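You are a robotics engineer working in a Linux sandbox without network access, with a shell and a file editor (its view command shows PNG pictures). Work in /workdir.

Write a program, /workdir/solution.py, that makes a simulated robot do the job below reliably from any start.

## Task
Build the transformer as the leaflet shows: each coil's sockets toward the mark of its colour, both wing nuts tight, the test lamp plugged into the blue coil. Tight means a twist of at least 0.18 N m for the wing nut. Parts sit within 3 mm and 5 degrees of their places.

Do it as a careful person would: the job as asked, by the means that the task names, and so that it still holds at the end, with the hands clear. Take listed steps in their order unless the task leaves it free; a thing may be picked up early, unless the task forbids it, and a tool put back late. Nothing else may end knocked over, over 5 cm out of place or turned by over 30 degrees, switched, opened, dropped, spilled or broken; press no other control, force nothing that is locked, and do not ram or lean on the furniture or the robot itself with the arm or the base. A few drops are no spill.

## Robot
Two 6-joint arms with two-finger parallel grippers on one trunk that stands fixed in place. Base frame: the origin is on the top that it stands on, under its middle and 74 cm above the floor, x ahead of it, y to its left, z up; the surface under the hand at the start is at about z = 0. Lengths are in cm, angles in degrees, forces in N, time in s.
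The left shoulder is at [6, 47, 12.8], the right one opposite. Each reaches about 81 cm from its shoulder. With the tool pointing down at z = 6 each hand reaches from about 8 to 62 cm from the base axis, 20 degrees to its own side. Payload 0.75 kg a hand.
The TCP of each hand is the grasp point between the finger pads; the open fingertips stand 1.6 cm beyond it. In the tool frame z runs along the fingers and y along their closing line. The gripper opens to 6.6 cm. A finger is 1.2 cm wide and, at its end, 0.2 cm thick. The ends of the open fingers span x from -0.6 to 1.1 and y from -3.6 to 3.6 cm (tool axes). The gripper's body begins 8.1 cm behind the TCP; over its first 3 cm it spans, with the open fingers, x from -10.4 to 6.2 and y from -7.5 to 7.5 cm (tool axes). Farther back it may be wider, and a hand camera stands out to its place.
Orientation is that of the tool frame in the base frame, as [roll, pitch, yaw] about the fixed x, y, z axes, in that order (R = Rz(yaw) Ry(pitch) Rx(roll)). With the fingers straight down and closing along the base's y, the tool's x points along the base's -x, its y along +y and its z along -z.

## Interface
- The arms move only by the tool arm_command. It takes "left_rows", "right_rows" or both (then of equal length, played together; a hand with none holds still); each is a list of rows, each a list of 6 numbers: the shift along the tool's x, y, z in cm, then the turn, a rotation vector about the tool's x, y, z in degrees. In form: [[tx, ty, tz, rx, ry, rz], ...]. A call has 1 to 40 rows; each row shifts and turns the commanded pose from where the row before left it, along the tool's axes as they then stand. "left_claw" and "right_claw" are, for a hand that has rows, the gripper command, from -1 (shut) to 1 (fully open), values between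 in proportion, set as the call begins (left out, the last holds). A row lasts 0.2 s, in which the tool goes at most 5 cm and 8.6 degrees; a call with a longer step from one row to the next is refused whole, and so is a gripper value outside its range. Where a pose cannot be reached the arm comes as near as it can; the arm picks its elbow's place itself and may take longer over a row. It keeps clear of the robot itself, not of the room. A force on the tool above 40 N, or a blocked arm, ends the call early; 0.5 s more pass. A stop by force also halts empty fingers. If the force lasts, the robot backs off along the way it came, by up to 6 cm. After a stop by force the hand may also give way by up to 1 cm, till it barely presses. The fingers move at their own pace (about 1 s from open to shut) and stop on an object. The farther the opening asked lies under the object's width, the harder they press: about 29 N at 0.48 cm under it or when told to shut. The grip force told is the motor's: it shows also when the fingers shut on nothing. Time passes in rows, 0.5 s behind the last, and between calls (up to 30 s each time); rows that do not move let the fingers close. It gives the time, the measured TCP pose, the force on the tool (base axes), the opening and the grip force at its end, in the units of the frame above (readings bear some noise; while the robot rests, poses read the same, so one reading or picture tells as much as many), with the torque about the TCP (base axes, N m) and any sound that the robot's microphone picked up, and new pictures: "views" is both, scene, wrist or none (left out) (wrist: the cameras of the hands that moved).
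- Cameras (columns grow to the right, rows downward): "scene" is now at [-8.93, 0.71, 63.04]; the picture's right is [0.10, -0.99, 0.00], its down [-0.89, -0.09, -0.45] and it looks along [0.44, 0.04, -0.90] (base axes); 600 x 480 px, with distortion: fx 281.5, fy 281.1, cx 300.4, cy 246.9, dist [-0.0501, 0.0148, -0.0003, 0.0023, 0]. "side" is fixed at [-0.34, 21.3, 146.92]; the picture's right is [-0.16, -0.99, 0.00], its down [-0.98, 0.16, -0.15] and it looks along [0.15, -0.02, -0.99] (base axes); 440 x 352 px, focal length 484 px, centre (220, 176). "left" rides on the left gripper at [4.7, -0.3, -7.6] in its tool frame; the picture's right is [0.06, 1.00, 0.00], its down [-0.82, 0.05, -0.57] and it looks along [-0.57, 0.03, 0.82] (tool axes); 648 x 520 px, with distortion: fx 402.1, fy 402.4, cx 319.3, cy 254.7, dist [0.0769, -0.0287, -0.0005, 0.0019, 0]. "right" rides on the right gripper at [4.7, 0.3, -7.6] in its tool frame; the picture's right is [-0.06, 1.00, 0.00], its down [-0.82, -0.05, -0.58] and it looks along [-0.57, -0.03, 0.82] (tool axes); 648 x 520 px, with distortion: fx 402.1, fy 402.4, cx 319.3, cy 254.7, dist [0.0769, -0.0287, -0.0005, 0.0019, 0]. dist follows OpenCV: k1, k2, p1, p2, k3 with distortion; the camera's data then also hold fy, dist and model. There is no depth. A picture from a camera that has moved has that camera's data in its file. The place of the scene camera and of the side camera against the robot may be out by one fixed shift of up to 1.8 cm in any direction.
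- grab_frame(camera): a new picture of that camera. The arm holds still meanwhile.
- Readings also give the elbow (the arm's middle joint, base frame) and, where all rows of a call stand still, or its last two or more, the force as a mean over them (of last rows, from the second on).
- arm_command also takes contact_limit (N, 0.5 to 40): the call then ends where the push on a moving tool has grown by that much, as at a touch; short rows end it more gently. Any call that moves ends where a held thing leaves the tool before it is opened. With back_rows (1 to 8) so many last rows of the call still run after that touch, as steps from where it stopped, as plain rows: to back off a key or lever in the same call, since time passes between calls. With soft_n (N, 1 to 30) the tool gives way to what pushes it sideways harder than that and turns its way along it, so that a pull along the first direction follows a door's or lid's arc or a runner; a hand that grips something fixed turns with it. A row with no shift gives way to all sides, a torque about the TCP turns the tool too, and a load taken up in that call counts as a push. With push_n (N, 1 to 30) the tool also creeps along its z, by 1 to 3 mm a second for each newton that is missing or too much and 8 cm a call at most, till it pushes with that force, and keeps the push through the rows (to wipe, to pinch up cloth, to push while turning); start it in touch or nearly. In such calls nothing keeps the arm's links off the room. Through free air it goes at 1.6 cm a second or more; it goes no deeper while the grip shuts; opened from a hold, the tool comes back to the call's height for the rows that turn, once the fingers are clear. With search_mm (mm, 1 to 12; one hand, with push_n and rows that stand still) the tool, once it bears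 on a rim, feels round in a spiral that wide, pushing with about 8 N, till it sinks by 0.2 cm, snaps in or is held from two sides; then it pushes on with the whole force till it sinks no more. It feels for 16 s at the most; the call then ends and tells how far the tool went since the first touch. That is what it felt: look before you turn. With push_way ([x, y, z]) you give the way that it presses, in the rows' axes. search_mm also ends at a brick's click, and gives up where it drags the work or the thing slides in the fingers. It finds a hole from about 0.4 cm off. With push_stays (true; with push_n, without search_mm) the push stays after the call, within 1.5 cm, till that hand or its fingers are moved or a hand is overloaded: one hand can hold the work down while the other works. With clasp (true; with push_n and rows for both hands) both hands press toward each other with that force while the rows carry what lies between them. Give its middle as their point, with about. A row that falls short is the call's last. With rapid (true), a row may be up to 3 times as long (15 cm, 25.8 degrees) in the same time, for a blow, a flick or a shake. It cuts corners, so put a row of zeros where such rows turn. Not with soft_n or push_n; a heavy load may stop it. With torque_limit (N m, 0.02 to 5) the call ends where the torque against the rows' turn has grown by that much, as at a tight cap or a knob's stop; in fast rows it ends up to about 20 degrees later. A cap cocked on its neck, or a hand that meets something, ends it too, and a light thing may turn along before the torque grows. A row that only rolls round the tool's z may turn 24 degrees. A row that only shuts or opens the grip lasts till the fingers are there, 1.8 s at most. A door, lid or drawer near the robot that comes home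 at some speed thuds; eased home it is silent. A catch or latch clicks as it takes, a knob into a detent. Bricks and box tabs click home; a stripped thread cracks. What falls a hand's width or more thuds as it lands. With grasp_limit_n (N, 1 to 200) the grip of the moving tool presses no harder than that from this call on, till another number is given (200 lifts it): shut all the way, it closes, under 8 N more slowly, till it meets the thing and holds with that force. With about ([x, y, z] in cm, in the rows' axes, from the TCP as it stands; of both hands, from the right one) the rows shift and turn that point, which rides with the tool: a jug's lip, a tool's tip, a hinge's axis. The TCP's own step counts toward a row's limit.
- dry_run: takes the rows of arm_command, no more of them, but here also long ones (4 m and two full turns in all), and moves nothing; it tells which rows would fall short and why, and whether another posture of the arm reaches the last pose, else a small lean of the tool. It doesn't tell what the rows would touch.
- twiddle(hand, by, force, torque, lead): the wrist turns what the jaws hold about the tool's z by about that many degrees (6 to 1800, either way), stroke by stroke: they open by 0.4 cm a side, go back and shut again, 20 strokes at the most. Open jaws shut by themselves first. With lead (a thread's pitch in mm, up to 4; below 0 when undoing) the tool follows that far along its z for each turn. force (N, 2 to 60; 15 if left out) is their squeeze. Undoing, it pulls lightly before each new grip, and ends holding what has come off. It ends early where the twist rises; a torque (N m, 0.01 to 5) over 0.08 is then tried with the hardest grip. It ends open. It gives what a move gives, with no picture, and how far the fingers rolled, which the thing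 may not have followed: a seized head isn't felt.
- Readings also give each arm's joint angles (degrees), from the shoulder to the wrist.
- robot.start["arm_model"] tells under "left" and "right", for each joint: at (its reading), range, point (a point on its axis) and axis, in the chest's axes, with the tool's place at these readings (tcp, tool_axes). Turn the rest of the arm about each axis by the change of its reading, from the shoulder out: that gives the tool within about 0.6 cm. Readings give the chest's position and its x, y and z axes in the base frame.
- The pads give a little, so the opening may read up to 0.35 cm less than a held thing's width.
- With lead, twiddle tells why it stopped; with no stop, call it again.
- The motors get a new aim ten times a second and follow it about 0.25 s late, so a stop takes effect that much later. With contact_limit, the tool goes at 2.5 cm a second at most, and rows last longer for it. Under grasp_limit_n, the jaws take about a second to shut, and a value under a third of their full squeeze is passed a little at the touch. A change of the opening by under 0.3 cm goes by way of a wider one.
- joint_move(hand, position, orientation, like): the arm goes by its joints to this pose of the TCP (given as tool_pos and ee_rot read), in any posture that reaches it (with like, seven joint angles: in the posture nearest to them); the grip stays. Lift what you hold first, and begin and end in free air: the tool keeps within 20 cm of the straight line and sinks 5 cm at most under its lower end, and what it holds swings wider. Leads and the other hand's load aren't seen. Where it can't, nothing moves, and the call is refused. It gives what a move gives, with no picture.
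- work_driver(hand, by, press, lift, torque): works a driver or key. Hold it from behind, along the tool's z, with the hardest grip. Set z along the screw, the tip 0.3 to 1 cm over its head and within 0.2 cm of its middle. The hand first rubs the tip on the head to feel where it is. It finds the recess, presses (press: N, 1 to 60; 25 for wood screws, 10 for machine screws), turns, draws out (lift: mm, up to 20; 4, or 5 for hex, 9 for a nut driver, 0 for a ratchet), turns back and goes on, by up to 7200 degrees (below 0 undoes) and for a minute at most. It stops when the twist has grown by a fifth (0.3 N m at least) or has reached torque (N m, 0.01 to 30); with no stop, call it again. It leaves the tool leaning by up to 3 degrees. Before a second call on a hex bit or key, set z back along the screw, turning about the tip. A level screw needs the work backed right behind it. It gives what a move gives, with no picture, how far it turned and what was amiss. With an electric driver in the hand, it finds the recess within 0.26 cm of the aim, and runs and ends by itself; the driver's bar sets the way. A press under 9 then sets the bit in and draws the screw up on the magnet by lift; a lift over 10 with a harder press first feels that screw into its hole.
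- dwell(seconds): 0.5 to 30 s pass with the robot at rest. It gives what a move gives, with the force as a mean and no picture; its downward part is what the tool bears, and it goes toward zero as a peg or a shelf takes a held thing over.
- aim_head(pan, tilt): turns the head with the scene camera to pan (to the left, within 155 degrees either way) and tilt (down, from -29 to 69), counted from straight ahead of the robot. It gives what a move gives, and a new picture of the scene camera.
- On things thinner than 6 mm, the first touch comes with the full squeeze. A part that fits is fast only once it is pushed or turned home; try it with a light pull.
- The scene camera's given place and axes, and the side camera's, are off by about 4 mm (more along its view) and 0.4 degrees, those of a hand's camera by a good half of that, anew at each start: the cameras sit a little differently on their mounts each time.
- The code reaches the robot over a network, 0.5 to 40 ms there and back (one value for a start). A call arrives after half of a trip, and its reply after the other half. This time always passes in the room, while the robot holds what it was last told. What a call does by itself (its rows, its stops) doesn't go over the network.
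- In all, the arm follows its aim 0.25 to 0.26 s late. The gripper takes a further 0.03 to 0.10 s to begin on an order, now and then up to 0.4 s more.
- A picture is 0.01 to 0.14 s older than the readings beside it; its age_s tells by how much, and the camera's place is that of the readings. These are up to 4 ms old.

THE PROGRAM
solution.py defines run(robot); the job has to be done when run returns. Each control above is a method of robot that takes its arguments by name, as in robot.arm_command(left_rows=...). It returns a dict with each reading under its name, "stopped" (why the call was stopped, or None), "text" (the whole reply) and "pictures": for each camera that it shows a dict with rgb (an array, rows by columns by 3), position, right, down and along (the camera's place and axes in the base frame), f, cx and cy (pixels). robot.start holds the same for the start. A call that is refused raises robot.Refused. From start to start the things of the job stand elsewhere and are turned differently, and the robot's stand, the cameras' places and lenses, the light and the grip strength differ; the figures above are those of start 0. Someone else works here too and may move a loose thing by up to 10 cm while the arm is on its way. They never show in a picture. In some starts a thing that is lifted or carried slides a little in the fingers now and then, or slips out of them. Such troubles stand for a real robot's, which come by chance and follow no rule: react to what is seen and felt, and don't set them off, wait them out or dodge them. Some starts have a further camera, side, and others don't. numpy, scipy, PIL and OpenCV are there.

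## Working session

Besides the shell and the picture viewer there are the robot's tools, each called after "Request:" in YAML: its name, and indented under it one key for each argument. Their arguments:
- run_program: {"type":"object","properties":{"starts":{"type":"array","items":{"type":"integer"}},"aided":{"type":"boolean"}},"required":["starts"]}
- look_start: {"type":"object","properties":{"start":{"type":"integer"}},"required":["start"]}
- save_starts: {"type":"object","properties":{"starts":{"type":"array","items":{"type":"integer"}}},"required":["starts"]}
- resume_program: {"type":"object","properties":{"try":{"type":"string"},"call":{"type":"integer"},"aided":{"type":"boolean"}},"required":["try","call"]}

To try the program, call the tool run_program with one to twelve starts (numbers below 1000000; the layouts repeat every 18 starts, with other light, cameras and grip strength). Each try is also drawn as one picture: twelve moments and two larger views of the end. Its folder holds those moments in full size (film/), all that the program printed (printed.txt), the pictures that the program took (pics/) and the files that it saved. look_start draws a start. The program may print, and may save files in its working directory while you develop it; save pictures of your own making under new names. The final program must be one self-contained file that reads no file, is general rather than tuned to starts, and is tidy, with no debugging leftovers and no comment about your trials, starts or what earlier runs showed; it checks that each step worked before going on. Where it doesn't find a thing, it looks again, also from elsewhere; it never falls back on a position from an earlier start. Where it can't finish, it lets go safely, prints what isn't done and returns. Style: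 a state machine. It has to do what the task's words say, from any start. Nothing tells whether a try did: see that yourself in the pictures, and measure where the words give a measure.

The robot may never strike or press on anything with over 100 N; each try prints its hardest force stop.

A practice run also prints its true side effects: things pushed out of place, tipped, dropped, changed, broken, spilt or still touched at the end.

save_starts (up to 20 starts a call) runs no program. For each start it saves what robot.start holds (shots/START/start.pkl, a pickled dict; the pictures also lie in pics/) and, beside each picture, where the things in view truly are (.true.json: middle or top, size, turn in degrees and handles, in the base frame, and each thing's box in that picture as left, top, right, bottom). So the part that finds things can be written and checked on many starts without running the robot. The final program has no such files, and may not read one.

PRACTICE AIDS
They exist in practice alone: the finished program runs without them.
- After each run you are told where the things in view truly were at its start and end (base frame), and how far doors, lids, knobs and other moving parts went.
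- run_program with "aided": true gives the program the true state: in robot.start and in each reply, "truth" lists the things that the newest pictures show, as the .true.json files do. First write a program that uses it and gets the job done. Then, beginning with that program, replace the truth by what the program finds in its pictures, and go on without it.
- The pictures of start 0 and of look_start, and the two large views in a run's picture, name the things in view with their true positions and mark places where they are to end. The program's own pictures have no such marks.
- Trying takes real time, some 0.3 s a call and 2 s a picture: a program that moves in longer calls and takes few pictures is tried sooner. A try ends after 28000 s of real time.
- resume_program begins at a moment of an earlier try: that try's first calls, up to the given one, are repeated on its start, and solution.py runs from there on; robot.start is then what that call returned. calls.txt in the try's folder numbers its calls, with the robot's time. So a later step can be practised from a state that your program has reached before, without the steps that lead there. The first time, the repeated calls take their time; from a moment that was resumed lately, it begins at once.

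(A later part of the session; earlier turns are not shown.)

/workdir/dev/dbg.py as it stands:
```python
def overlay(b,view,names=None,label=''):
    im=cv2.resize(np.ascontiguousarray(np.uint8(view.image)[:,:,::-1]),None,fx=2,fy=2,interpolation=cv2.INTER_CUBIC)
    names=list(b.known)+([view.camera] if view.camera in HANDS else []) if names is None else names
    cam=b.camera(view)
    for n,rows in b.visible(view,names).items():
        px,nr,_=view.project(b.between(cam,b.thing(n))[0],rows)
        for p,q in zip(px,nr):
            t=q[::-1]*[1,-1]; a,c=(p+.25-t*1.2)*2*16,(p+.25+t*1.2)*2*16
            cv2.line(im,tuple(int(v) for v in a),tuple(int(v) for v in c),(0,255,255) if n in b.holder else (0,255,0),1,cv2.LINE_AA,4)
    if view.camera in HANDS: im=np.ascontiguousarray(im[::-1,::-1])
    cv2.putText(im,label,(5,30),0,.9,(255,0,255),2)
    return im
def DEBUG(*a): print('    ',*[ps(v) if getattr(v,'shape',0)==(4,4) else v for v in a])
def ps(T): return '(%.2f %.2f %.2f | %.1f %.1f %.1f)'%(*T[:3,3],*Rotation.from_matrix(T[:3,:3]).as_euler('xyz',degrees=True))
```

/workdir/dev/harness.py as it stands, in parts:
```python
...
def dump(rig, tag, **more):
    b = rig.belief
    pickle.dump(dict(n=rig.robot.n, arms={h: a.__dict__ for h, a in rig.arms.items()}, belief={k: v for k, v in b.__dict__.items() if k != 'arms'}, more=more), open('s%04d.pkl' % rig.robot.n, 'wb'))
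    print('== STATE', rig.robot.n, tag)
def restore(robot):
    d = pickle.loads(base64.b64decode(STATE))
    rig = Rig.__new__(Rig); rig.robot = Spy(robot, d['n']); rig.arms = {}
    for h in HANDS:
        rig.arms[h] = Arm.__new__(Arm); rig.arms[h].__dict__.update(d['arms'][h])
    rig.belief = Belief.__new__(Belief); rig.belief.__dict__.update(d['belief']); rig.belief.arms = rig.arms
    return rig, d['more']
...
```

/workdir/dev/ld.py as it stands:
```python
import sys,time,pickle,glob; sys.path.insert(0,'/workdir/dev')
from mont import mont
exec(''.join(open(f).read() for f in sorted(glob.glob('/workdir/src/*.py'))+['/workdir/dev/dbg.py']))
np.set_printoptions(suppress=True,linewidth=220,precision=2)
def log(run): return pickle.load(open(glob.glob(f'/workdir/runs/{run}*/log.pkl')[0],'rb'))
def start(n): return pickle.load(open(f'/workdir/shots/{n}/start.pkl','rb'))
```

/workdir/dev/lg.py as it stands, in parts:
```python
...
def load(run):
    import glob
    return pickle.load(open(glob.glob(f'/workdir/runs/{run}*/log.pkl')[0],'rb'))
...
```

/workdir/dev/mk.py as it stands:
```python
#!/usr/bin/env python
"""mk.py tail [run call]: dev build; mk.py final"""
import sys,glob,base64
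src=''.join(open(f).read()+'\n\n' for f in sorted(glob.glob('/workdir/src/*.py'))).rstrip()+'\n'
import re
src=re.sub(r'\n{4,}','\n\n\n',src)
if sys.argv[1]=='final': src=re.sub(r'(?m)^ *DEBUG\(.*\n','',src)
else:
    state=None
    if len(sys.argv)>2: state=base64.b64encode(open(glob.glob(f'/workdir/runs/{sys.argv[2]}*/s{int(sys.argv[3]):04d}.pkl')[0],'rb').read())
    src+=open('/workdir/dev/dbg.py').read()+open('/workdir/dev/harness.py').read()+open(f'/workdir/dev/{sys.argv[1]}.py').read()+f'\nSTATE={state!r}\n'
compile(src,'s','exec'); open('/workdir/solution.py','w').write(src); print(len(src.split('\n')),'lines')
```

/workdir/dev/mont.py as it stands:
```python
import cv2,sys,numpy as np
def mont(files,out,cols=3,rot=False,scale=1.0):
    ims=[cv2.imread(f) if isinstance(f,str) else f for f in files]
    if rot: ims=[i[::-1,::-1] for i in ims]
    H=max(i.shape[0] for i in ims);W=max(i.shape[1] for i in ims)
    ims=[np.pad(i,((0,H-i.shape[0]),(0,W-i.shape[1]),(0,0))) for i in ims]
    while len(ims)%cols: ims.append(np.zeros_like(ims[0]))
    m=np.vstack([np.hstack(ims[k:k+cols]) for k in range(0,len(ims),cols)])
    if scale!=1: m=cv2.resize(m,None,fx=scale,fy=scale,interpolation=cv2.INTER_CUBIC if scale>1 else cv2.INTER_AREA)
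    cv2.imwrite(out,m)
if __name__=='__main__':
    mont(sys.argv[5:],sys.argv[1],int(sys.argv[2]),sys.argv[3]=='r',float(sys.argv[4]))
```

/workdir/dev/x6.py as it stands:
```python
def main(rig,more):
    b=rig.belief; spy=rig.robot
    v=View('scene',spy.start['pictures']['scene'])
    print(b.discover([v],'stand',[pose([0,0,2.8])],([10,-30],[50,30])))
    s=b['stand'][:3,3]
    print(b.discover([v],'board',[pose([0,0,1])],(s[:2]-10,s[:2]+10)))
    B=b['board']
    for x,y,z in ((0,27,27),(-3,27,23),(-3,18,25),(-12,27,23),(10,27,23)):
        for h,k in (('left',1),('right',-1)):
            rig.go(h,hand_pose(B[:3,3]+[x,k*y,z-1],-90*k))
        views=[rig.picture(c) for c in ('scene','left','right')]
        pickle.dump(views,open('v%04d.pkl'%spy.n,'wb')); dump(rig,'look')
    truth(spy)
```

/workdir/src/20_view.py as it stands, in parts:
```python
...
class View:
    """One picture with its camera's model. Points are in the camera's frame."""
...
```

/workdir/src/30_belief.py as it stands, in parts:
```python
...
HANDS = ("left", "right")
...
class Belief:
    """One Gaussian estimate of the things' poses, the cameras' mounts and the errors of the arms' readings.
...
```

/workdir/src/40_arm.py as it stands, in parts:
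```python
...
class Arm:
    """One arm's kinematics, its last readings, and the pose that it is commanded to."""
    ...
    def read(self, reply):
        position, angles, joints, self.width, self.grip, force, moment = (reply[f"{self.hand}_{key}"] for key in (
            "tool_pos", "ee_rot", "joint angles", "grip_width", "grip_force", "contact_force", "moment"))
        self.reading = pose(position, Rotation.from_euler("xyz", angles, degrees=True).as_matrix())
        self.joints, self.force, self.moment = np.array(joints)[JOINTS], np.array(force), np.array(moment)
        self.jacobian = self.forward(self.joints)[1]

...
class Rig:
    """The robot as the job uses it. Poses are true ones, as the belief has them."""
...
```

Request:
run_program:
  starts: [0,1,3]
  aided: true

```text
start 0: the program crashed; ended at 18 s after 5 calls; force stops 0; side effects: none; picture: runs/013_start0/film.png
truly, at the start (base frame, cm): iron core middle [30.6, 24.5, 4.6], turned -90.0 degrees; red coil middle [19.5, 27.8, 3.1], turned -82.0 degrees; blue coil middle [19.8, 19.1, 3.1], turned -96.0 degrees; iron yoke middle [33.4, -22.5, 2.0], turned -4.0 degrees; clamp bar middle [24.8, -17.5, 2.2], turned -90.0 degrees; wing nut middle [15.9, -11.0, 2.0], turned -160.0 degrees; wing nut middle [18.3, -16.2, 2.0], turned -160.0 degrees; test lamp middle [17.1, -22.5, 3.8], turned -90.0 degrees; core stand middle [20.4, 3.0, 7.2], turned -90.0 degrees; grey work board middle [25.6, 3.0, 1.3], turned -90.0 degrees; transformer leaflet middle [54.9, 41.2, 13.3], turned -89.0 degrees; red patch lead middle [32.0, 43.0, 0.2]; red banana plug middle [17.0, 41.0, 0.6], turned 94.0 degrees; yellow patch lead middle [32.0, 49.4, 0.2]; red banana plug middle [17.0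, 45.0, 0.6], turned 117.0 degrees; yellow banana plug middle [17.0, 47.4, 0.6], turned -95.0 degrees
truly, at the end (base frame, cm): iron core middle [30.6, 24.5, 4.6], turned -90.0 degrees; red coil middle [19.5, 27.8, 3.1], turned -82.0 degrees; blue coil middle [19.8, 19.1, 3.1], turned -96.0 degrees; iron yoke middle [33.4, -22.5, 2.0], turned -4.0 degrees; clamp bar middle [24.8, -17.5, 2.2], turned -90.0 degrees; wing nut middle [15.9, -11.0, 2.0], turned -160.0 degrees; wing nut middle [18.3, -16.2, 2.0], turned -160.0 degrees; test lamp middle [17.1, -22.5, 3.8], turned -90.0 degrees; red banana plug middle [17.0, 41.0, 0.6], turned 94.0 degrees; red patch lead middle [32.0, 43.0, 0.2]; red banana plug middle [17.0, 45.0, 0.6], turned 117.0 degrees; knurled nut middle [16.9, -39.5, 1.7], turned 180.0 degrees; yellow banana plug middle [17.0, 47.4, 0.6], turned -95.0 degrees; yellow patch lead middle [32.0, 49.4, 0.2]; yellow banana plug middle [17.0, 51.4, 0.6], turned 91.0 degrees; transformer leaflet middle [54.9, 41.2, 13.3], turned -89.0 degrees
     cand stand scene 0.41 0.76 336 (21.53 4.27 2.80 | 0.0 -0.0 0.2)
     cand stand scene 0.31 0.58 333 (21.48 4.26 2.80 | -0.0 0.0 -179.0)
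     cand stand scene 0.28 0.55 246 (50.74 29.21 2.80 | -0.0 -0.0 -0.4)
     cand stand scene 0.27 0.35 336 (43.00 26.89 2.80 | -0.0 0.0 14.2)
True
     cand board scene 0.49 0.78 132 (25.48 4.00 1.00 | 0.0 0.0 0.3)
     cand board scene 0.45 0.77 132 (25.49 4.00 1.00 | -0.0 -0.0 -179.8)
     cand board scene 0.36 0.59 132 (25.54 12.55 1.00 | -0.0 0.0 0.2)
     cand board scene 0.36 0.58 132 (25.57 11.92 1.00 | 0.0 -0.0 179.9)
True
  #1 14s arm_com l p[25.68, 31.31, 27.21] F[3.3, -3.5, 2.3] M[-0.08, -0.18, 0.0] w6.60 g0  
  #2 18s arm_com r p[25.68, -22.93, 27.2] F[3.2, 4.4, 3.4] M[-0.15, 0.08, -0.03] w6.60 g0  
cpu 11.619341336
Traceback (most recent call last):
  File "solution.py", line 1216, in run
    try: main(rig, more)
         ~~~~^^^^^^^^^^^
  File "solution.py", line 1230, in main
    pickle.dump(views,open('v%04d.pkl'%spy.n,'wb')); dump(rig,'look')
    ~~~~~~~~~~~^^^^^^^^^^^^^^^^^^^^^^^^^^^^^^^^^^^^
_pickle.PicklingError: Can't pickle <class '<run_path>.View'>: import of module '<run_path>' failed

start 1: the program crashed; ended at 21 s after 5 calls; force stops 0; side effects: none; picture: runs/013_start1/film.png
truly, at the start (base frame, cm): iron core middle [35.6, 24.5, 4.6], turned -90.0 degrees; red coil middle [24.5, 27.8, 3.1], turned -82.0 degrees; blue coil middle [24.8, 19.1, 3.1], turned -96.0 degrees; iron yoke middle [38.4, -22.5, 2.0], turned -4.0 degrees; clamp bar middle [29.8, -17.5, 2.2], turned -90.0 degrees; wing nut middle [20.9, -11.0, 2.0], turned -160.0 degrees; wing nut middle [23.3, -16.2, 2.0], turned -160.0 degrees; test lamp middle [22.1, -22.5, 3.8], turned -90.0 degrees; core stand middle [25.4, 3.0, 7.2], turned -90.0 degrees; grey work board middle [30.6, 3.0, 1.3], turned -90.0 degrees; red banana plug middle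 [22.0, 41.0, 0.6], turned 94.0 degrees; red patch lead middle [37.0, 43.0, 0.2]; red banana plug middle [22.0, 45.0, 0.6], turned 117.0 degrees; knurled nut middle [21.9, -39.5, 1.7], turned 180.0 degrees; transformer leaflet middle [60.1, 39.9, 13.3], turned -90.0 degrees; yellow banana plug middle [22.0, 47.4, 0.6], turned -95.0 degrees
truly, at the end (base frame, cm): iron core middle [35.6, 24.5, 4.6], turned -90.0 degrees; red coil middle [24.5, 27.8, 3.1], turned -82.0 degrees; blue coil middle [24.8, 19.1, 3.1], turned -96.0 degrees; iron yoke middle [38.4, -22.5, 2.0], turned -4.0 degrees; clamp bar middle [29.8, -17.5, 2.2], turned -90.0 degrees; wing nut middle [20.9, -11.0, 2.0], turned -160.0 degrees; wing nut middle [23.3, -16.2, 2.0], turned -160.0 degrees; test lamp middle [22.1, -22.5, 3.8], turned -90.0 degrees; red banana plug middle [22.0, 41.0, 0.6], turned 94.0 degrees; red patch lead middle [37.0, 43.0, 0.2]; red banana plug middle [22.0, 45.0, 0.6], turned 117.0 degrees; knurled nut middle [21.9, -39.5, 1.7], turned 180.0 degrees; yellow banana plug middle [22.0, 47.4, 0.6], turned -95.0 degrees; yellow patch lead middle [37.0, 49.4, 0.2]; yellow banana plug middle [22.0, 51.4, 0.6], turned 91.0 degrees; transformer leaflet middle [60.1, 39.9, 13.3], turned -90.0 degrees
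     cand stand scene 0.40 0.72 334 (26.19 3.93 2.80 | 0.0 -0.0 0.0)
     cand stand scene 0.31 0.54 344 (26.27 3.94 2.80 | 0.0 0.0 179.8)
     cand stand scene 0.29 0.48 334 (26.90 3.82 2.80 | 0.0 0.0 7.5)
     cand stand scene 0.26 0.50 333 (25.80 3.55 2.80 | 0.0 -0.0 7.6)
True
     cand board scene 0.47 0.75 132 (30.08 3.92 1.00 | 0.0 0.1 0.3)
     cand board scene 0.45 0.67 132 (30.08 3.92 1.00 | -0.0 -0.1 -179.7)
     cand board scene 0.34 0.49 132 (30.08 12.42 1.00 | 0.0 -0.0 179.7)
     cand board scene 0.33 0.57 132 (30.11 12.39 1.00 | 0.0 0.0 0.0)
True
  #1 17s arm_com l p[30.46, 31.14, 27.11] F[5.2, -3.5, 3.2] M[-0.03, -0.19, 0.01] w6.61 g0  
  #2 20s arm_com r p[30.48, -23.03, 27.07] F[5.0, 5.3, 2.1] M[0.02, -0.15, 0.0] w6.61 g0  
cpu 14.718866333
Traceback (most recent call last):
  File "solution.py", line 1216, in run
    try: main(rig, more)
         ~~~~^^^^^^^^^^^
  File "solution.py", line 1230, in main
    pickle.dump(views,open('v%04d.pkl'%spy.n,'wb')); dump(rig,'look')
    ~~~~~~~~~~~^^^^^^^^^^^^^^^^^^^^^^^^^^^^^^^^^^^^
_pickle.PicklingError: Can't pickle <class '<run_path>.View'>: import of module '<run_path>' failed

start 3: the program crashed; ended at 18 s after 5 calls; force stops 0; side effects: none; picture: runs/013_start3/film.png
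truly, at the start (base frame, cm): iron core middle [35.6, 19.5, 4.6], turned -90.0 degrees; red coil middle [24.5, 22.8, 3.1], turned -82.0 degrees; blue coil middle [24.8, 14.1, 3.1], turned -96.0 degrees; iron yoke middle [38.4, -27.5, 2.0], turned -4.0 degrees; clamp bar middle [29.8, -22.5, 2.2], turned -90.0 degrees; wing nut middle [20.9, -16.0, 2.0], turned -160.0 degrees; wing nut middle [23.3, -21.2, 2.0], turned -160.0 degrees; test lamp middle [22.1, -27.5, 3.8], turned -90.0 degrees; core stand middle [25.3, -2.0, 7.2], turned -90.0 degrees; grey work board middle [30.6, -2.0, 1.3], turned -90.0 degrees; red banana plug middle [22.0, 36.0, 0.6], turned 94.0 degrees; red patch lead middle [37.0, 38.0, 0.2]; knurled nut middle [21.9, -44.5, 1.7], turned 180.0 degrees; red banana plug middle [22.0, 40.0, 0.6], turned 117.0 degrees; transformer leaflet middle [60.6, 36.5, 13.3], turned -90.0 degrees; air duct middle [52.3, -45.0, 1.7], turned 0.0 degrees
truly, at the end (base frame, cm): iron core middle [35.6, 19.5, 4.6], turned -90.0 degrees; red coil middle [24.5, 22.8, 3.1], turned -82.0 degrees; blue coil middle [24.8, 14.1, 3.1], turned -96.0 degrees; iron yoke middle [38.4, -27.5, 2.0], turned -4.0 degrees; clamp bar middle [29.8, -22.5, 2.2], turned -90.0 degrees; wing nut middle [20.9, -16.0, 2.0], turned -160.0 degrees; wing nut middle [23.3, -21.2, 2.0], turned -160.0 degrees; test lamp middle [22.1, -27.5, 3.8], turned -90.0 degrees; red banana plug middle [22.0, 36.0, 0.6], turned 94.0 degrees; knurled nut middle [21.9, -44.5, 1.7], turned 180.0 degrees; red patch lead middle [37.0, 38.0, 0.2]; red banana plug middle [22.0, 40.0, 0.6], turned 117.0 degrees; yellow banana plug middle [22.0, 42.4, 0.6], turned -95.0 degrees; yellow patch lead middle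 [37.0, 44.4, 0.2]; yellow banana plug middle [22.0, 46.4, 0.6], turned 91.0 degrees; class computer middle [34.1, -54.0, 3.7], turned 0.0 degrees
     cand stand scene 0.42 0.73 334 (25.54 -2.24 2.80 | -0.0 -0.0 -0.4)
     cand stand scene 0.32 0.47 334 (25.41 -2.26 2.80 | -0.0 -0.1 177.5)
     cand stand scene 0.29 0.45 334 (47.03 21.32 2.80 | -0.0 -0.0 -0.3)
     cand stand scene 0.29 0.44 339 (24.26 -2.19 2.80 | -0.0 -0.0 -9.3)
True
     cand board scene 0.50 0.77 132 (29.15 -2.26 1.00 | 0.0 0.0 -0.2)
     cand board scene 0.48 0.77 132 (29.15 -2.26 1.00 | -0.0 -0.0 179.8)
     cand board scene 0.35 0.56 132 (29.39 6.62 1.00 | 0.0 -0.0 179.2)
     cand board scene 0.34 0.45 132 (28.89 9.35 1.00 | 0.0 0.0 1.0)
True
  #1 15s arm_com l p[29.46, 24.9, 27.05] F[5.4, -4.7, 2.9] M[0.09, -0.04, 0.03] w6.59 g0  
  #2 18s arm_com r p[29.49, -29.11, 27.18] F[5.6, 3.7, 2.8] M[0.05, -0.17, -0.01] w6.59 g0  
cpu 12.067309537
Traceback (most recent call last):
  File "solution.py", line 1216, in run
    try: main(rig, more)
         ~~~~^^^^^^^^^^^
  File "solution.py", line 1230, in main
    pickle.dump(views,open('v%04d.pkl'%spy.n,'wb')); dump(rig,'look')
    ~~~~~~~~~~~^^^^^^^^^^^^^^^^^^^^^^^^^^^^^^^^^^^^
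_pickle.PicklingError: Can't pickle <class '<run_path>.View'>: import of module '<run_path>' failed
```

```bash
cd /workdir; ls runs; for d in runs/013*; do grep -v "#" $d/printed.txt | cut -c1-150 | head -14; done; ls runs/013_start0/pics | grep png | tr '\n' ' '
```

```text
002_start2
003_start4
004_start5
004_start6
005_start5
006_start5
007_start2
008_start2
009_start2
010_start2
011_start2
012_start2
013_start0
013_start1
013_start3
     cand stand scene 0.41 0.76 336 (21.53 4.27 2.80 | 0.0 -0.0 0.2)
     cand stand scene 0.31 0.58 333 (21.48 4.26 2.80 | -0.0 0.0 -179.0)
     cand stand scene 0.28 0.55 246 (50.74 29.21 2.80 | -0.0 -0.0 -0.4)
     cand stand scene 0.27 0.35 336 (43.00 26.89 2.80 | -0.0 0.0 14.2)
True
     cand board scene 0.49 0.78 132 (25.48 4.00 1.00 | 0.0 0.0 0.3)
     cand board scene 0.45 0.77 132 (25.49 4.00 1.00 | -0.0 -0.0 -179.8)
     cand board scene 0.36 0.59 132 (25.54 12.55 1.00 | -0.0 0.0 0.2)
     cand board scene 0.36 0.58 132 (25.57 11.92 1.00 | 0.0 -0.0 179.9)
True
cpu 11.619341336
Traceback (most recent call last):
True
     cand board scene 0.47 0.75 132 (30.08 3.92 1.00 | 0.0 0.1 0.3)
     cand board scene 0.45 0.67 132 (30.08 3.92 1.00 | -0.0 -0.1 -179.7)
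     cand board scene 0.34 0.49 132 (30.08 12.42 1.00 | 0.0 -0.0 179.7)
     cand board scene 0.33 0.57 132 (30.11 12.39 1.00 | 0.0 0.0 0.0)
True
cpu 14.718866333
Traceback (most recent call last):
True
     cand board scene 0.50 0.77 132 (29.15 -2.26 1.00 | 0.0 0.0 -0.2)
     cand board scene 0.48 0.77 132 (29.15 -2.26 1.00 | -0.0 -0.0 179.8)
     cand board scene 0.35 0.56 132 (29.39 6.62 1.00 | 0.0 -0.0 179.2)
     cand board scene 0.34 0.45 132 (28.89 9.35 1.00 | 0.0 0.0 1.0)
True
cpu 12.067309537
Traceback (most recent call last):
000_left.png 000_right.png 000_scene.png 000_side.png 004_scene.png 005_left.png 006_right.png 
```

```bash
cd /workdir && python - <<'E'
s=open('dev/harness.py').read()
s=s.replace("def restore(robot):","""def dumpviews(rig, views):
    pickle.dump([dict(v.__dict__, image=np.uint8(v.image), cache={}) for v in views], open('v%04d.pkl' % rig.robot.n, 'wb')); dump(rig, 'views')
def restore(robot):""")
open('dev/harness.py','w').write(s)
s=open('dev/x6.py').read().replace("pickle.dump(views,open('v%04d.pkl'%spy.n,'wb')); dump(rig,'look')","dumpviews(rig,views)").replace("([10,-30],[50,30])","([15,-10],[35,12])")
open('dev/x6.py','w').write(s)
open('dev/ld.py','a').write('''
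def state(run,n):
    d=pickle.load(open(glob.glob(f'/workdir/runs/{run}*/s{n:04d}.pkl')[0],'rb')); rig=Rig.__new__(Rig); rig.arms={}
    for h in HANDS: rig.arms[h]=Arm.__new__(Arm); rig.arms[h].__dict__.update(d['arms'][h])
    rig.belief=Belief.__new__(Belief); rig.belief.__dict__.update(d['belief']); rig.belief.arms=rig.arms; rig.more=d['more']
    return rig
def views(run,n):
    out=[]
    for d in pickle.load(open(glob.glob(f'/workdir/runs/{run}*/v{n:04d}.pkl')[0],'rb')):
        v=View.__new__(View); v.__dict__.update(d); v.image=np.float32(v.image); out.append(v)
    return out
''')
E
python dev/mk.py x6
```

```text
1236 lines
```

Request:
run_program:
  starts: [0,1,3]
  aided: true

```text
start 0: the program ran to its end; ended at 25 s after 25 calls; force stops 0; side effects: none; picture: runs/014_start0/film.png
truly, at the start (base frame, cm): iron core middle [30.6, 24.5, 4.6], turned -90.0 degrees; red coil middle [19.5, 27.8, 3.1], turned -82.0 degrees; blue coil middle [19.8, 19.1, 3.1], turned -96.0 degrees; iron yoke middle [33.4, -22.5, 2.0], turned -4.0 degrees; clamp bar middle [24.8, -17.5, 2.2], turned -90.0 degrees; wing nut middle [15.9, -11.0, 2.0], turned -160.0 degrees; wing nut middle [18.3, -16.2, 2.0], turned -160.0 degrees; test lamp middle [17.1, -22.5, 3.8], turned -90.0 degrees; core stand middle [20.4, 3.0, 7.2], turned -90.0 degrees; grey work board middle [25.6, 3.0, 1.3], turned -90.0 degrees; transformer leaflet middle [54.9, 41.2, 13.3], turned -89.0 degrees; red patch lead middle [32.0, 43.0, 0.2]; red banana plug middle [17.0, 41.0, 0.6], turned 94.0 degrees; yellow patch lead middle [32.0, 49.4, 0.2]; red banana plug middle [17.0, 45.0, 0.6], turned 117.0 degrees; yellow banana plug middle [17.0, 47.4, 0.6],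 turned -95.0 degrees
truly, at the end (base frame, cm): iron core middle [30.6, 24.5, 4.6], turned -90.0 degrees; red coil middle [19.5, 27.8, 3.1], turned -82.0 degrees; blue coil middle [19.8, 19.1, 3.1], turned -96.0 degrees; iron yoke middle [33.4, -22.5, 2.0], turned -4.0 degrees; clamp bar middle [24.8, -17.5, 2.2], turned -90.0 degrees; wing nut middle [15.9, -11.0, 2.0], turned -160.0 degrees; wing nut middle [18.3, -16.2, 2.0], turned -160.0 degrees; test lamp middle [17.1, -22.5, 3.8], turned -90.0 degrees; transformer leaflet middle [54.9, 41.2, 13.3], turned -89.0 degrees; red patch lead middle [32.0, 43.0, 0.2]; air duct middle [47.3, -40.0, 1.7], turned 0.0 degrees; yellow patch lead middle [32.0, 49.4, 0.2]; red banana plug middle [17.0, 41.0, 0.6], turned 94.0 degrees; repair board middle [35.1, -45.5, 0.5], turned 0.0 degrees; red banana plug middle [17.0, 45.0, 0.6], turned 117.0 degrees; knurled nut middle [16.9, -39.5, 1.7], turned 180.0 degrees
     cand stand scene 0.42 0.76 336 (21.60 4.43 2.80 | 0.0 -0.0 0.2)
     cand stand scene 0.31 0.57 317 (21.57 4.43 2.80 | -0.0 0.0 -178.9)
     cand stand scene 0.28 0.48 333 (20.90 4.43 2.80 | -0.0 -0.0 -7.6)
     cand stand scene 0.26 0.50 317 (20.65 3.95 2.80 | 0.0 -0.0 10.6)
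True
     cand board scene 0.49 0.78 132 (25.52 4.09 1.00 | 0.0 0.0 0.3)
     cand board scene 0.45 0.77 132 (25.53 4.09 1.00 | -0.0 -0.0 -179.8)
     cand board scene 0.36 0.60 132 (25.59 12.33 1.00 | -0.0 0.0 0.1)
     cand board scene 0.36 0.58 132 (25.62 12.01 1.00 | 0.0 -0.0 179.9)
True
  #1 7s arm_com l p[25.74, 31.36, 27.23] F[3.4, -3.5, 2.3] M[-0.09, -0.17, 0.0] w6.60 g0  
  #2 10s arm_com r p[25.66, -22.89, 27.21] F[3.4, 4.9, 2.5] M[-0.14, 0.14, 0.04] w6.60 g0  
== STATE 5 views
  #6 12s arm_com l p[22.68, 31.32, 23.15] F[4.2, -2.9, 2.7] M[0.12, 0.11, -0.04] w6.60 g0  
  #7 13s arm_com r p[22.71, -23.1, 22.93] F[3.7, 4.8, 3.3] M[-0.12, 0.16, 0.01] w6.60 g0  
== STATE 10 views
  #11 14s arm_com l p[22.64, 22.33, 24.74] F[-2.5, 3.7, -2.9] M[-0.19, -0.07, -0.01] w6.60 g0  
  #12 16s arm_com r p[22.53, -13.91, 25.06] F[-2.9, -4.8, -3.4] M[0.22, -0.05, 0.01] w6.60 g0  
== STATE 15 views
  #16 18s arm_com l p[13.75, 31.23, 23.01] F[2.3, -3.0, 2.6] M[-0.2, -0.06, -0.04] w6.60 g0  
  #17 20s arm_com r p[13.57, -22.85, 23.11] F[2.9, 4.9, 2.6] M[-0.18, 0.13, 0.0] w6.60 g0  
== STATE 20 views
  #21 22s arm_com l p[35.89, 31.17, 22.87] F[-5.5, 2.1, -2.5] M[-0.08, -0.18, 0.02] w6.60 g0  
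  #22 24s arm_com r p[35.77, -22.57, 22.67] F[-4.9, -4.0, -2.9] M[0.06, -0.18, -0.02] w6.60 g0  
== STATE 25 views
   TRUE iron core [30.6, 24.5, 4.6] -90.0 0 [1.0, 8.2]
   TRUE red coil [19.5, 27.8, 3.1] -82.0 0 [1.0, 5.2]
   TRUE blue coil [19.8, 19.1, 3.1] -96.0 0 [1.0, 5.2]
   TRUE iron yoke [33.4, -22.5, 2.0] -4.0 0 [1.0, 3.0]
   TRUE clamp bar [24.8, -17.5, 2.2] -90.0 0 [1.8, 2.6]
   TRUE wing nut [15.9, -11.0, 2.0] -160.0 0 [1.0, 3.0]
   TRUE wing nut [18.3, -16.2, 2.0] -160.0 0 [1.0, 3.0]
   TRUE test lamp [17.1, -22.5, 3.8] -90.0 0 [1.3, 6.2]
cpu 4.595058503

start 1: the program ran to its end; ended at 25 s after 25 calls; force stops 0; side effects: none; picture: runs/014_start1/film.png
truly, at the start (base frame, cm): iron core middle [35.6, 24.5, 4.6], turned -90.0 degrees; red coil middle [24.5, 27.8, 3.1], turned -82.0 degrees; blue coil middle [24.8, 19.1, 3.1], turned -96.0 degrees; iron yoke middle [38.4, -22.5, 2.0], turned -4.0 degrees; clamp bar middle [29.8, -17.5, 2.2], turned -90.0 degrees; wing nut middle [20.9, -11.0, 2.0], turned -160.0 degrees; wing nut middle [23.3, -16.2, 2.0], turned -160.0 degrees; test lamp middle [22.1, -22.5, 3.8], turned -90.0 degrees; core stand middle [25.4, 3.0, 7.2], turned -90.0 degrees; grey work board middle [30.6, 3.0, 1.3], turned -90.0 degrees; red banana plug middle [22.0, 41.0, 0.6], turned 94.0 degrees; red patch lead middle [37.0, 43.0, 0.2]; red banana plug middle [22.0, 45.0, 0.6], turned 117.0 degrees; knurled nut middle [21.9, -39.5, 1.7], turned 180.0 degrees; transformer leaflet middle [60.1, 39.9, 13.3], turned -90.0 degrees; yellow banana plug middle [22.0, 47.4, 0.6], turned -95.0 degrees
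truly, at the end (base frame, cm): iron core middle [35.6, 24.5, 4.6], turned -90.0 degrees; red coil middle [24.5, 27.8, 3.1], turned -82.0 degrees; blue coil middle [24.8, 19.1, 3.1], turned -96.0 degrees; iron yoke middle [38.4, -22.5, 2.0], turned -4.0 degrees; clamp bar middle [29.8, -17.5, 2.2], turned -90.0 degrees; wing nut middle [20.9, -11.0, 2.0], turned -160.0 degrees; wing nut middle [23.3, -16.2, 2.0], turned -160.0 degrees; test lamp middle [22.1, -22.5, 3.8], turned -90.0 degrees; transformer leaflet middle [60.1, 39.9, 13.3], turned -90.0 degrees; red patch lead middle [37.0, 43.0, 0.2]; air duct middle [52.3, -40.0, 1.7], turned 0.0 degrees; yellow patch lead middle [37.0, 49.4, 0.2]; red banana plug middle [22.0, 41.0, 0.6], turned 94.0 degrees; repair board middle [40.1, -45.5, 0.5], turned 0.0 degrees; red banana plug middle [22.0, 45.0, 0.6], turned 117.0 degrees; knurled nut middle [21.9, -39.5, 1.7], turned 180.0 degrees
     cand stand scene 0.42 0.72 334 (26.24 3.84 2.80 | -0.0 -0.0 -0.0)
     cand stand scene 0.32 0.54 334 (26.31 3.85 2.80 | 0.0 0.0 179.9)
     cand stand scene 0.29 0.48 334 (26.94 3.73 2.80 | 0.0 0.0 7.6)
     cand stand scene 0.26 0.44 340 (24.97 3.88 2.80 | -0.0 0.0 -8.6)
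True
     cand board scene 0.47 0.75 132 (30.11 3.87 1.00 | 0.0 0.1 0.3)
     cand board scene 0.45 0.69 132 (30.11 3.87 1.00 | -0.0 -0.1 -179.8)
     cand board scene 0.34 0.49 132 (30.10 12.38 1.00 | 0.0 -0.0 179.6)
     cand board scene 0.33 0.57 132 (30.14 12.35 1.00 | 0.0 0.0 0.0)
True
  #1 8s arm_com l p[30.54, 31.09, 27.1] F[5.3, -3.6, 3.0] M[-0.04, -0.23, 0.01] w6.61 g0  
  #2 11s arm_com r p[30.5, -22.98, 27.09] F[6.3, 4.9, 3.3] M[0.15, -0.11, -0.04] w6.61 g0  
== STATE 5 views
  #6 13s arm_com l p[27.46, 31.09, 23.22] F[4.3, -2.6, 4.0] M[0.09, 0.14, 0.0] w6.61 g0  
  #7 14s arm_com r p[27.57, -23.14, 23.06] F[4.1, 5.1, 3.3] M[-0.11, 0.18, 0.04] w6.61 g0  
== STATE 10 views
  #11 15s arm_com l p[27.45, 22.06, 24.89] F[-3.7, 4.0, -3.1] M[-0.16, -0.05, -0.02] w6.61 g0  
  #12 17s arm_com r p[27.45, -14.02, 25.0] F[-3.5, -6.2, -4.2] M[0.19, -0.06, -0.01] w6.61 g0  
== STATE 15 views
  #16 19s arm_com l p[18.47, 30.93, 23.13] F[3.1, -4.1, 2.3] M[-0.13, -0.13, 0.01] w6.61 g0  
  #17 21s arm_com r p[18.36, -23.03, 23.12] F[2.6, 4.7, 3.2] M[-0.14, 0.13, 0.02] w6.61 g0  
== STATE 20 views
  #21 23s arm_com l p[40.48, 30.88, 22.59] F[-5.5, 2.3, -2.3] M[-0.07, -0.19, 0.0] w6.61 g0  
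  #22 25s arm_com r p[40.66, -23.03, 23.0] F[-6.9, -5.2, -4.5] M[0.04, -0.19, 0.01] w6.61 g0  
== STATE 25 views
   TRUE iron core [35.6, 24.5, 4.6] -90.0 0 [1.0, 8.2]
   TRUE red coil [24.5, 27.8, 3.1] -82.0 0 [1.0, 5.2]
   TRUE blue coil [24.8, 19.1, 3.1] -96.0 0 [1.0, 5.2]
   TRUE iron yoke [38.4, -22.5, 2.0] -4.0 0 [1.0, 3.0]
   TRUE clamp bar [29.8, -17.5, 2.2] -90.0 0 [1.8, 2.6]
   TRUE wing nut [20.9, -11.0, 2.0] -160.0 0 [1.0, 3.0]
   TRUE wing nut [23.3, -16.2, 2.0] -160.0 0 [1.0, 3.0]
   TRUE test lamp [22.1, -22.5, 3.8] -90.0 0 [1.3, 6.2]
cpu 5.584244025

start 3: the program ran to its end; ended at 24 s after 25 calls; force stops 0; side effects: none; picture: runs/014_start3/film.png
truly, at the start (base frame, cm): iron core middle [35.6, 19.5, 4.6], turned -90.0 degrees; red coil middle [24.5, 22.8, 3.1], turned -82.0 degrees; blue coil middle [24.8, 14.1, 3.1], turned -96.0 degrees; iron yoke middle [38.4, -27.5, 2.0], turned -4.0 degrees; clamp bar middle [29.8, -22.5, 2.2], turned -90.0 degrees; wing nut middle [20.9, -16.0, 2.0], turned -160.0 degrees; wing nut middle [23.3, -21.2, 2.0], turned -160.0 degrees; test lamp middle [22.1, -27.5, 3.8], turned -90.0 degrees; core stand middle [25.3, -2.0, 7.2], turned -90.0 degrees; grey work board middle [30.6, -2.0, 1.3], turned -90.0 degrees; red banana plug middle [22.0, 36.0, 0.6], turned 94.0 degrees; red patch lead middle [37.0, 38.0, 0.2]; knurled nut middle [21.9, -44.5, 1.7], turned 180.0 degrees; red banana plug middle [22.0, 40.0, 0.6], turned 117.0 degrees; transformer leaflet middle [60.6, 36.5, 13.3], turned -90.0 degrees; air duct middle [52.3, -45.0, 1.7], turned 0.0 degrees
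truly, at the end (base frame, cm): iron core middle [35.6, 19.5, 4.6], turned -90.0 degrees; red coil middle [24.5, 22.8, 3.1], turned -82.0 degrees; blue coil middle [24.8, 14.1, 3.1], turned -96.0 degrees; iron yoke middle [38.4, -27.5, 2.0], turned -4.0 degrees; clamp bar middle [29.8, -22.5, 2.2], turned -90.0 degrees; wing nut middle [20.9, -16.0, 2.0], turned -160.0 degrees; wing nut middle [23.3, -21.2, 2.0], turned -160.0 degrees; test lamp middle [22.1, -27.5, 3.8], turned -90.0 degrees; red patch lead middle [37.0, 38.0, 0.2]; transformer leaflet middle [60.6, 36.5, 13.3], turned -90.0 degrees; air duct middle [52.3, -45.0, 1.7], turned 0.0 degrees; yellow patch lead middle [37.0, 44.4, 0.2]; red banana plug middle [22.0, 36.0, 0.6], turned 94.0 degrees; repair board middle [40.1, -50.5, 0.5], turned 0.0 degrees; knurled nut middle [21.9, -44.5, 1.7], turned 180.0 degrees; red banana plug middle [22.0, 40.0, 0.6], turned 117.0 degrees
     cand stand scene 0.43 0.73 334 (25.44 -2.17 2.80 | -0.0 -0.0 -0.4)
     cand stand scene 0.32 0.52 334 (25.35 -2.17 2.80 | 0.0 0.0 180.0)
     cand stand scene 0.28 0.43 339 (24.17 -2.15 2.80 | -0.0 -0.0 -9.1)
     cand stand scene 0.25 0.46 333 (25.39 -3.74 2.80 | -0.0 -0.0 -0.4)
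True
     cand board scene 0.50 0.77 132 (29.11 -2.23 1.00 | 0.0 0.0 -0.2)
     cand board scene 0.48 0.77 132 (29.11 -2.23 1.00 | -0.0 -0.0 179.8)
     cand board scene 0.35 0.45 132 (28.76 6.69 1.00 | 0.1 0.1 178.5)
     cand board scene 0.34 0.46 132 (28.86 9.38 1.00 | 0.0 0.0 1.0)
True
  #1 7s arm_com l p[29.42, 24.89, 27.05] F[5.4, -4.6, 2.9] M[0.1, -0.04, 0.03] w6.59 g0  
  #2 10s arm_com r p[29.39, -29.13, 27.09] F[5.7, 3.6, 2.8] M[0.03, -0.15, -0.01] w6.59 g0  
== STATE 5 views
  #6 12s arm_com l p[26.47, 24.87, 23.13] F[4.6, -4.5, 2.5] M[0.09, 0.19, -0.01] w6.59 g0  
  #7 13s arm_com r p[26.61, -29.18, 23.12] F[4.6, 4.2, 3.1] M[-0.14, 0.17, 0.02] w6.59 g0  
== STATE 10 views
  #11 14s arm_com l p[26.26, 15.85, 24.9] F[-3.6, 5.6, -3.9] M[-0.2, -0.08, -0.04] w6.59 g0  
  #12 16s arm_com r p[26.29, -20.13, 24.87] F[-2.3, -3.7, -4.1] M[0.2, -0.04, 0.0] w6.59 g0  
== STATE 15 views
  #16 18s arm_com l p[17.49, 24.88, 23.06] F[2.3, -4.0, 3.0] M[0.19, 0.01, -0.02] w6.59 g0  
  #17 19s arm_com r p[17.55, -28.99, 23.15] F[2.9, 3.8, 1.5] M[0.17, -0.04, 0.0] w6.59 g0  
== STATE 20 views
  #21 22s arm_com l p[39.47, 25.16, 23.06] F[-7.1, 3.7, -4.7] M[-0.04, -0.19, 0.03] w6.59 g0  
  #22 24s arm_com r p[39.52, -29.18, 22.66] F[-4.6, -3.2, -3.4] M[0.03, -0.19, -0.03] w6.59 g0  
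== STATE 25 views
   TRUE iron core [35.6, 19.5, 4.6] -90.0 0 [1.0, 8.2]
   TRUE red coil [24.5, 22.8, 3.1] -82.0 0 [1.0, 5.2]
   TRUE blue coil [24.8, 14.1, 3.1] -96.0 0 [1.0, 5.2]
   TRUE iron yoke [38.4, -27.5, 2.0] -4.0 0 [1.0, 3.0]
   TRUE clamp bar [29.8, -22.5, 2.2] -90.0 0 [1.8, 2.6]
   TRUE wing nut [20.9, -16.0, 2.0] -160.0 0 [1.0, 3.0]
   TRUE wing nut [23.3, -21.2, 2.0] -160.0 0 [1.0, 3.0]
   TRUE test lamp [22.1, -27.5, 3.8] -90.0 0 [1.3, 6.2]
cpu 4.558054506
```

```bash
cd /workdir; ls runs/014_start0 runs/014_start0/pics | grep -v json | tr '\n' ' '; python dev/mont.py /tmp/m.jpg 4 r 0.75 $(ls runs/014_start3/pics/*left.png | tail -5 | head -4) $(ls runs/014_start3/pics/*right.png | tail -5| head -4)
```

```text
runs/014_start0: calls.txt film film.png log.pkl pics printed.txt s0005.pkl s0010.pkl s0015.pkl s0020.pkl s0025.pkl solution.py v0005.pkl v0010.pkl v0015.pkl v0020.pkl v0025.pkl  runs/014_start0/pics: 000_left.png 000_right.png 000_scene.png 000_side.png 004_scene.png 005_left.png 006_right.png 009_scene.png 010_left.png 011_right.png 014_scene.png 015_left.png 016_right.png 019_scene.png 020_left.png 021_right.png 024_scene.png 025_left.png 026_right.png 
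```

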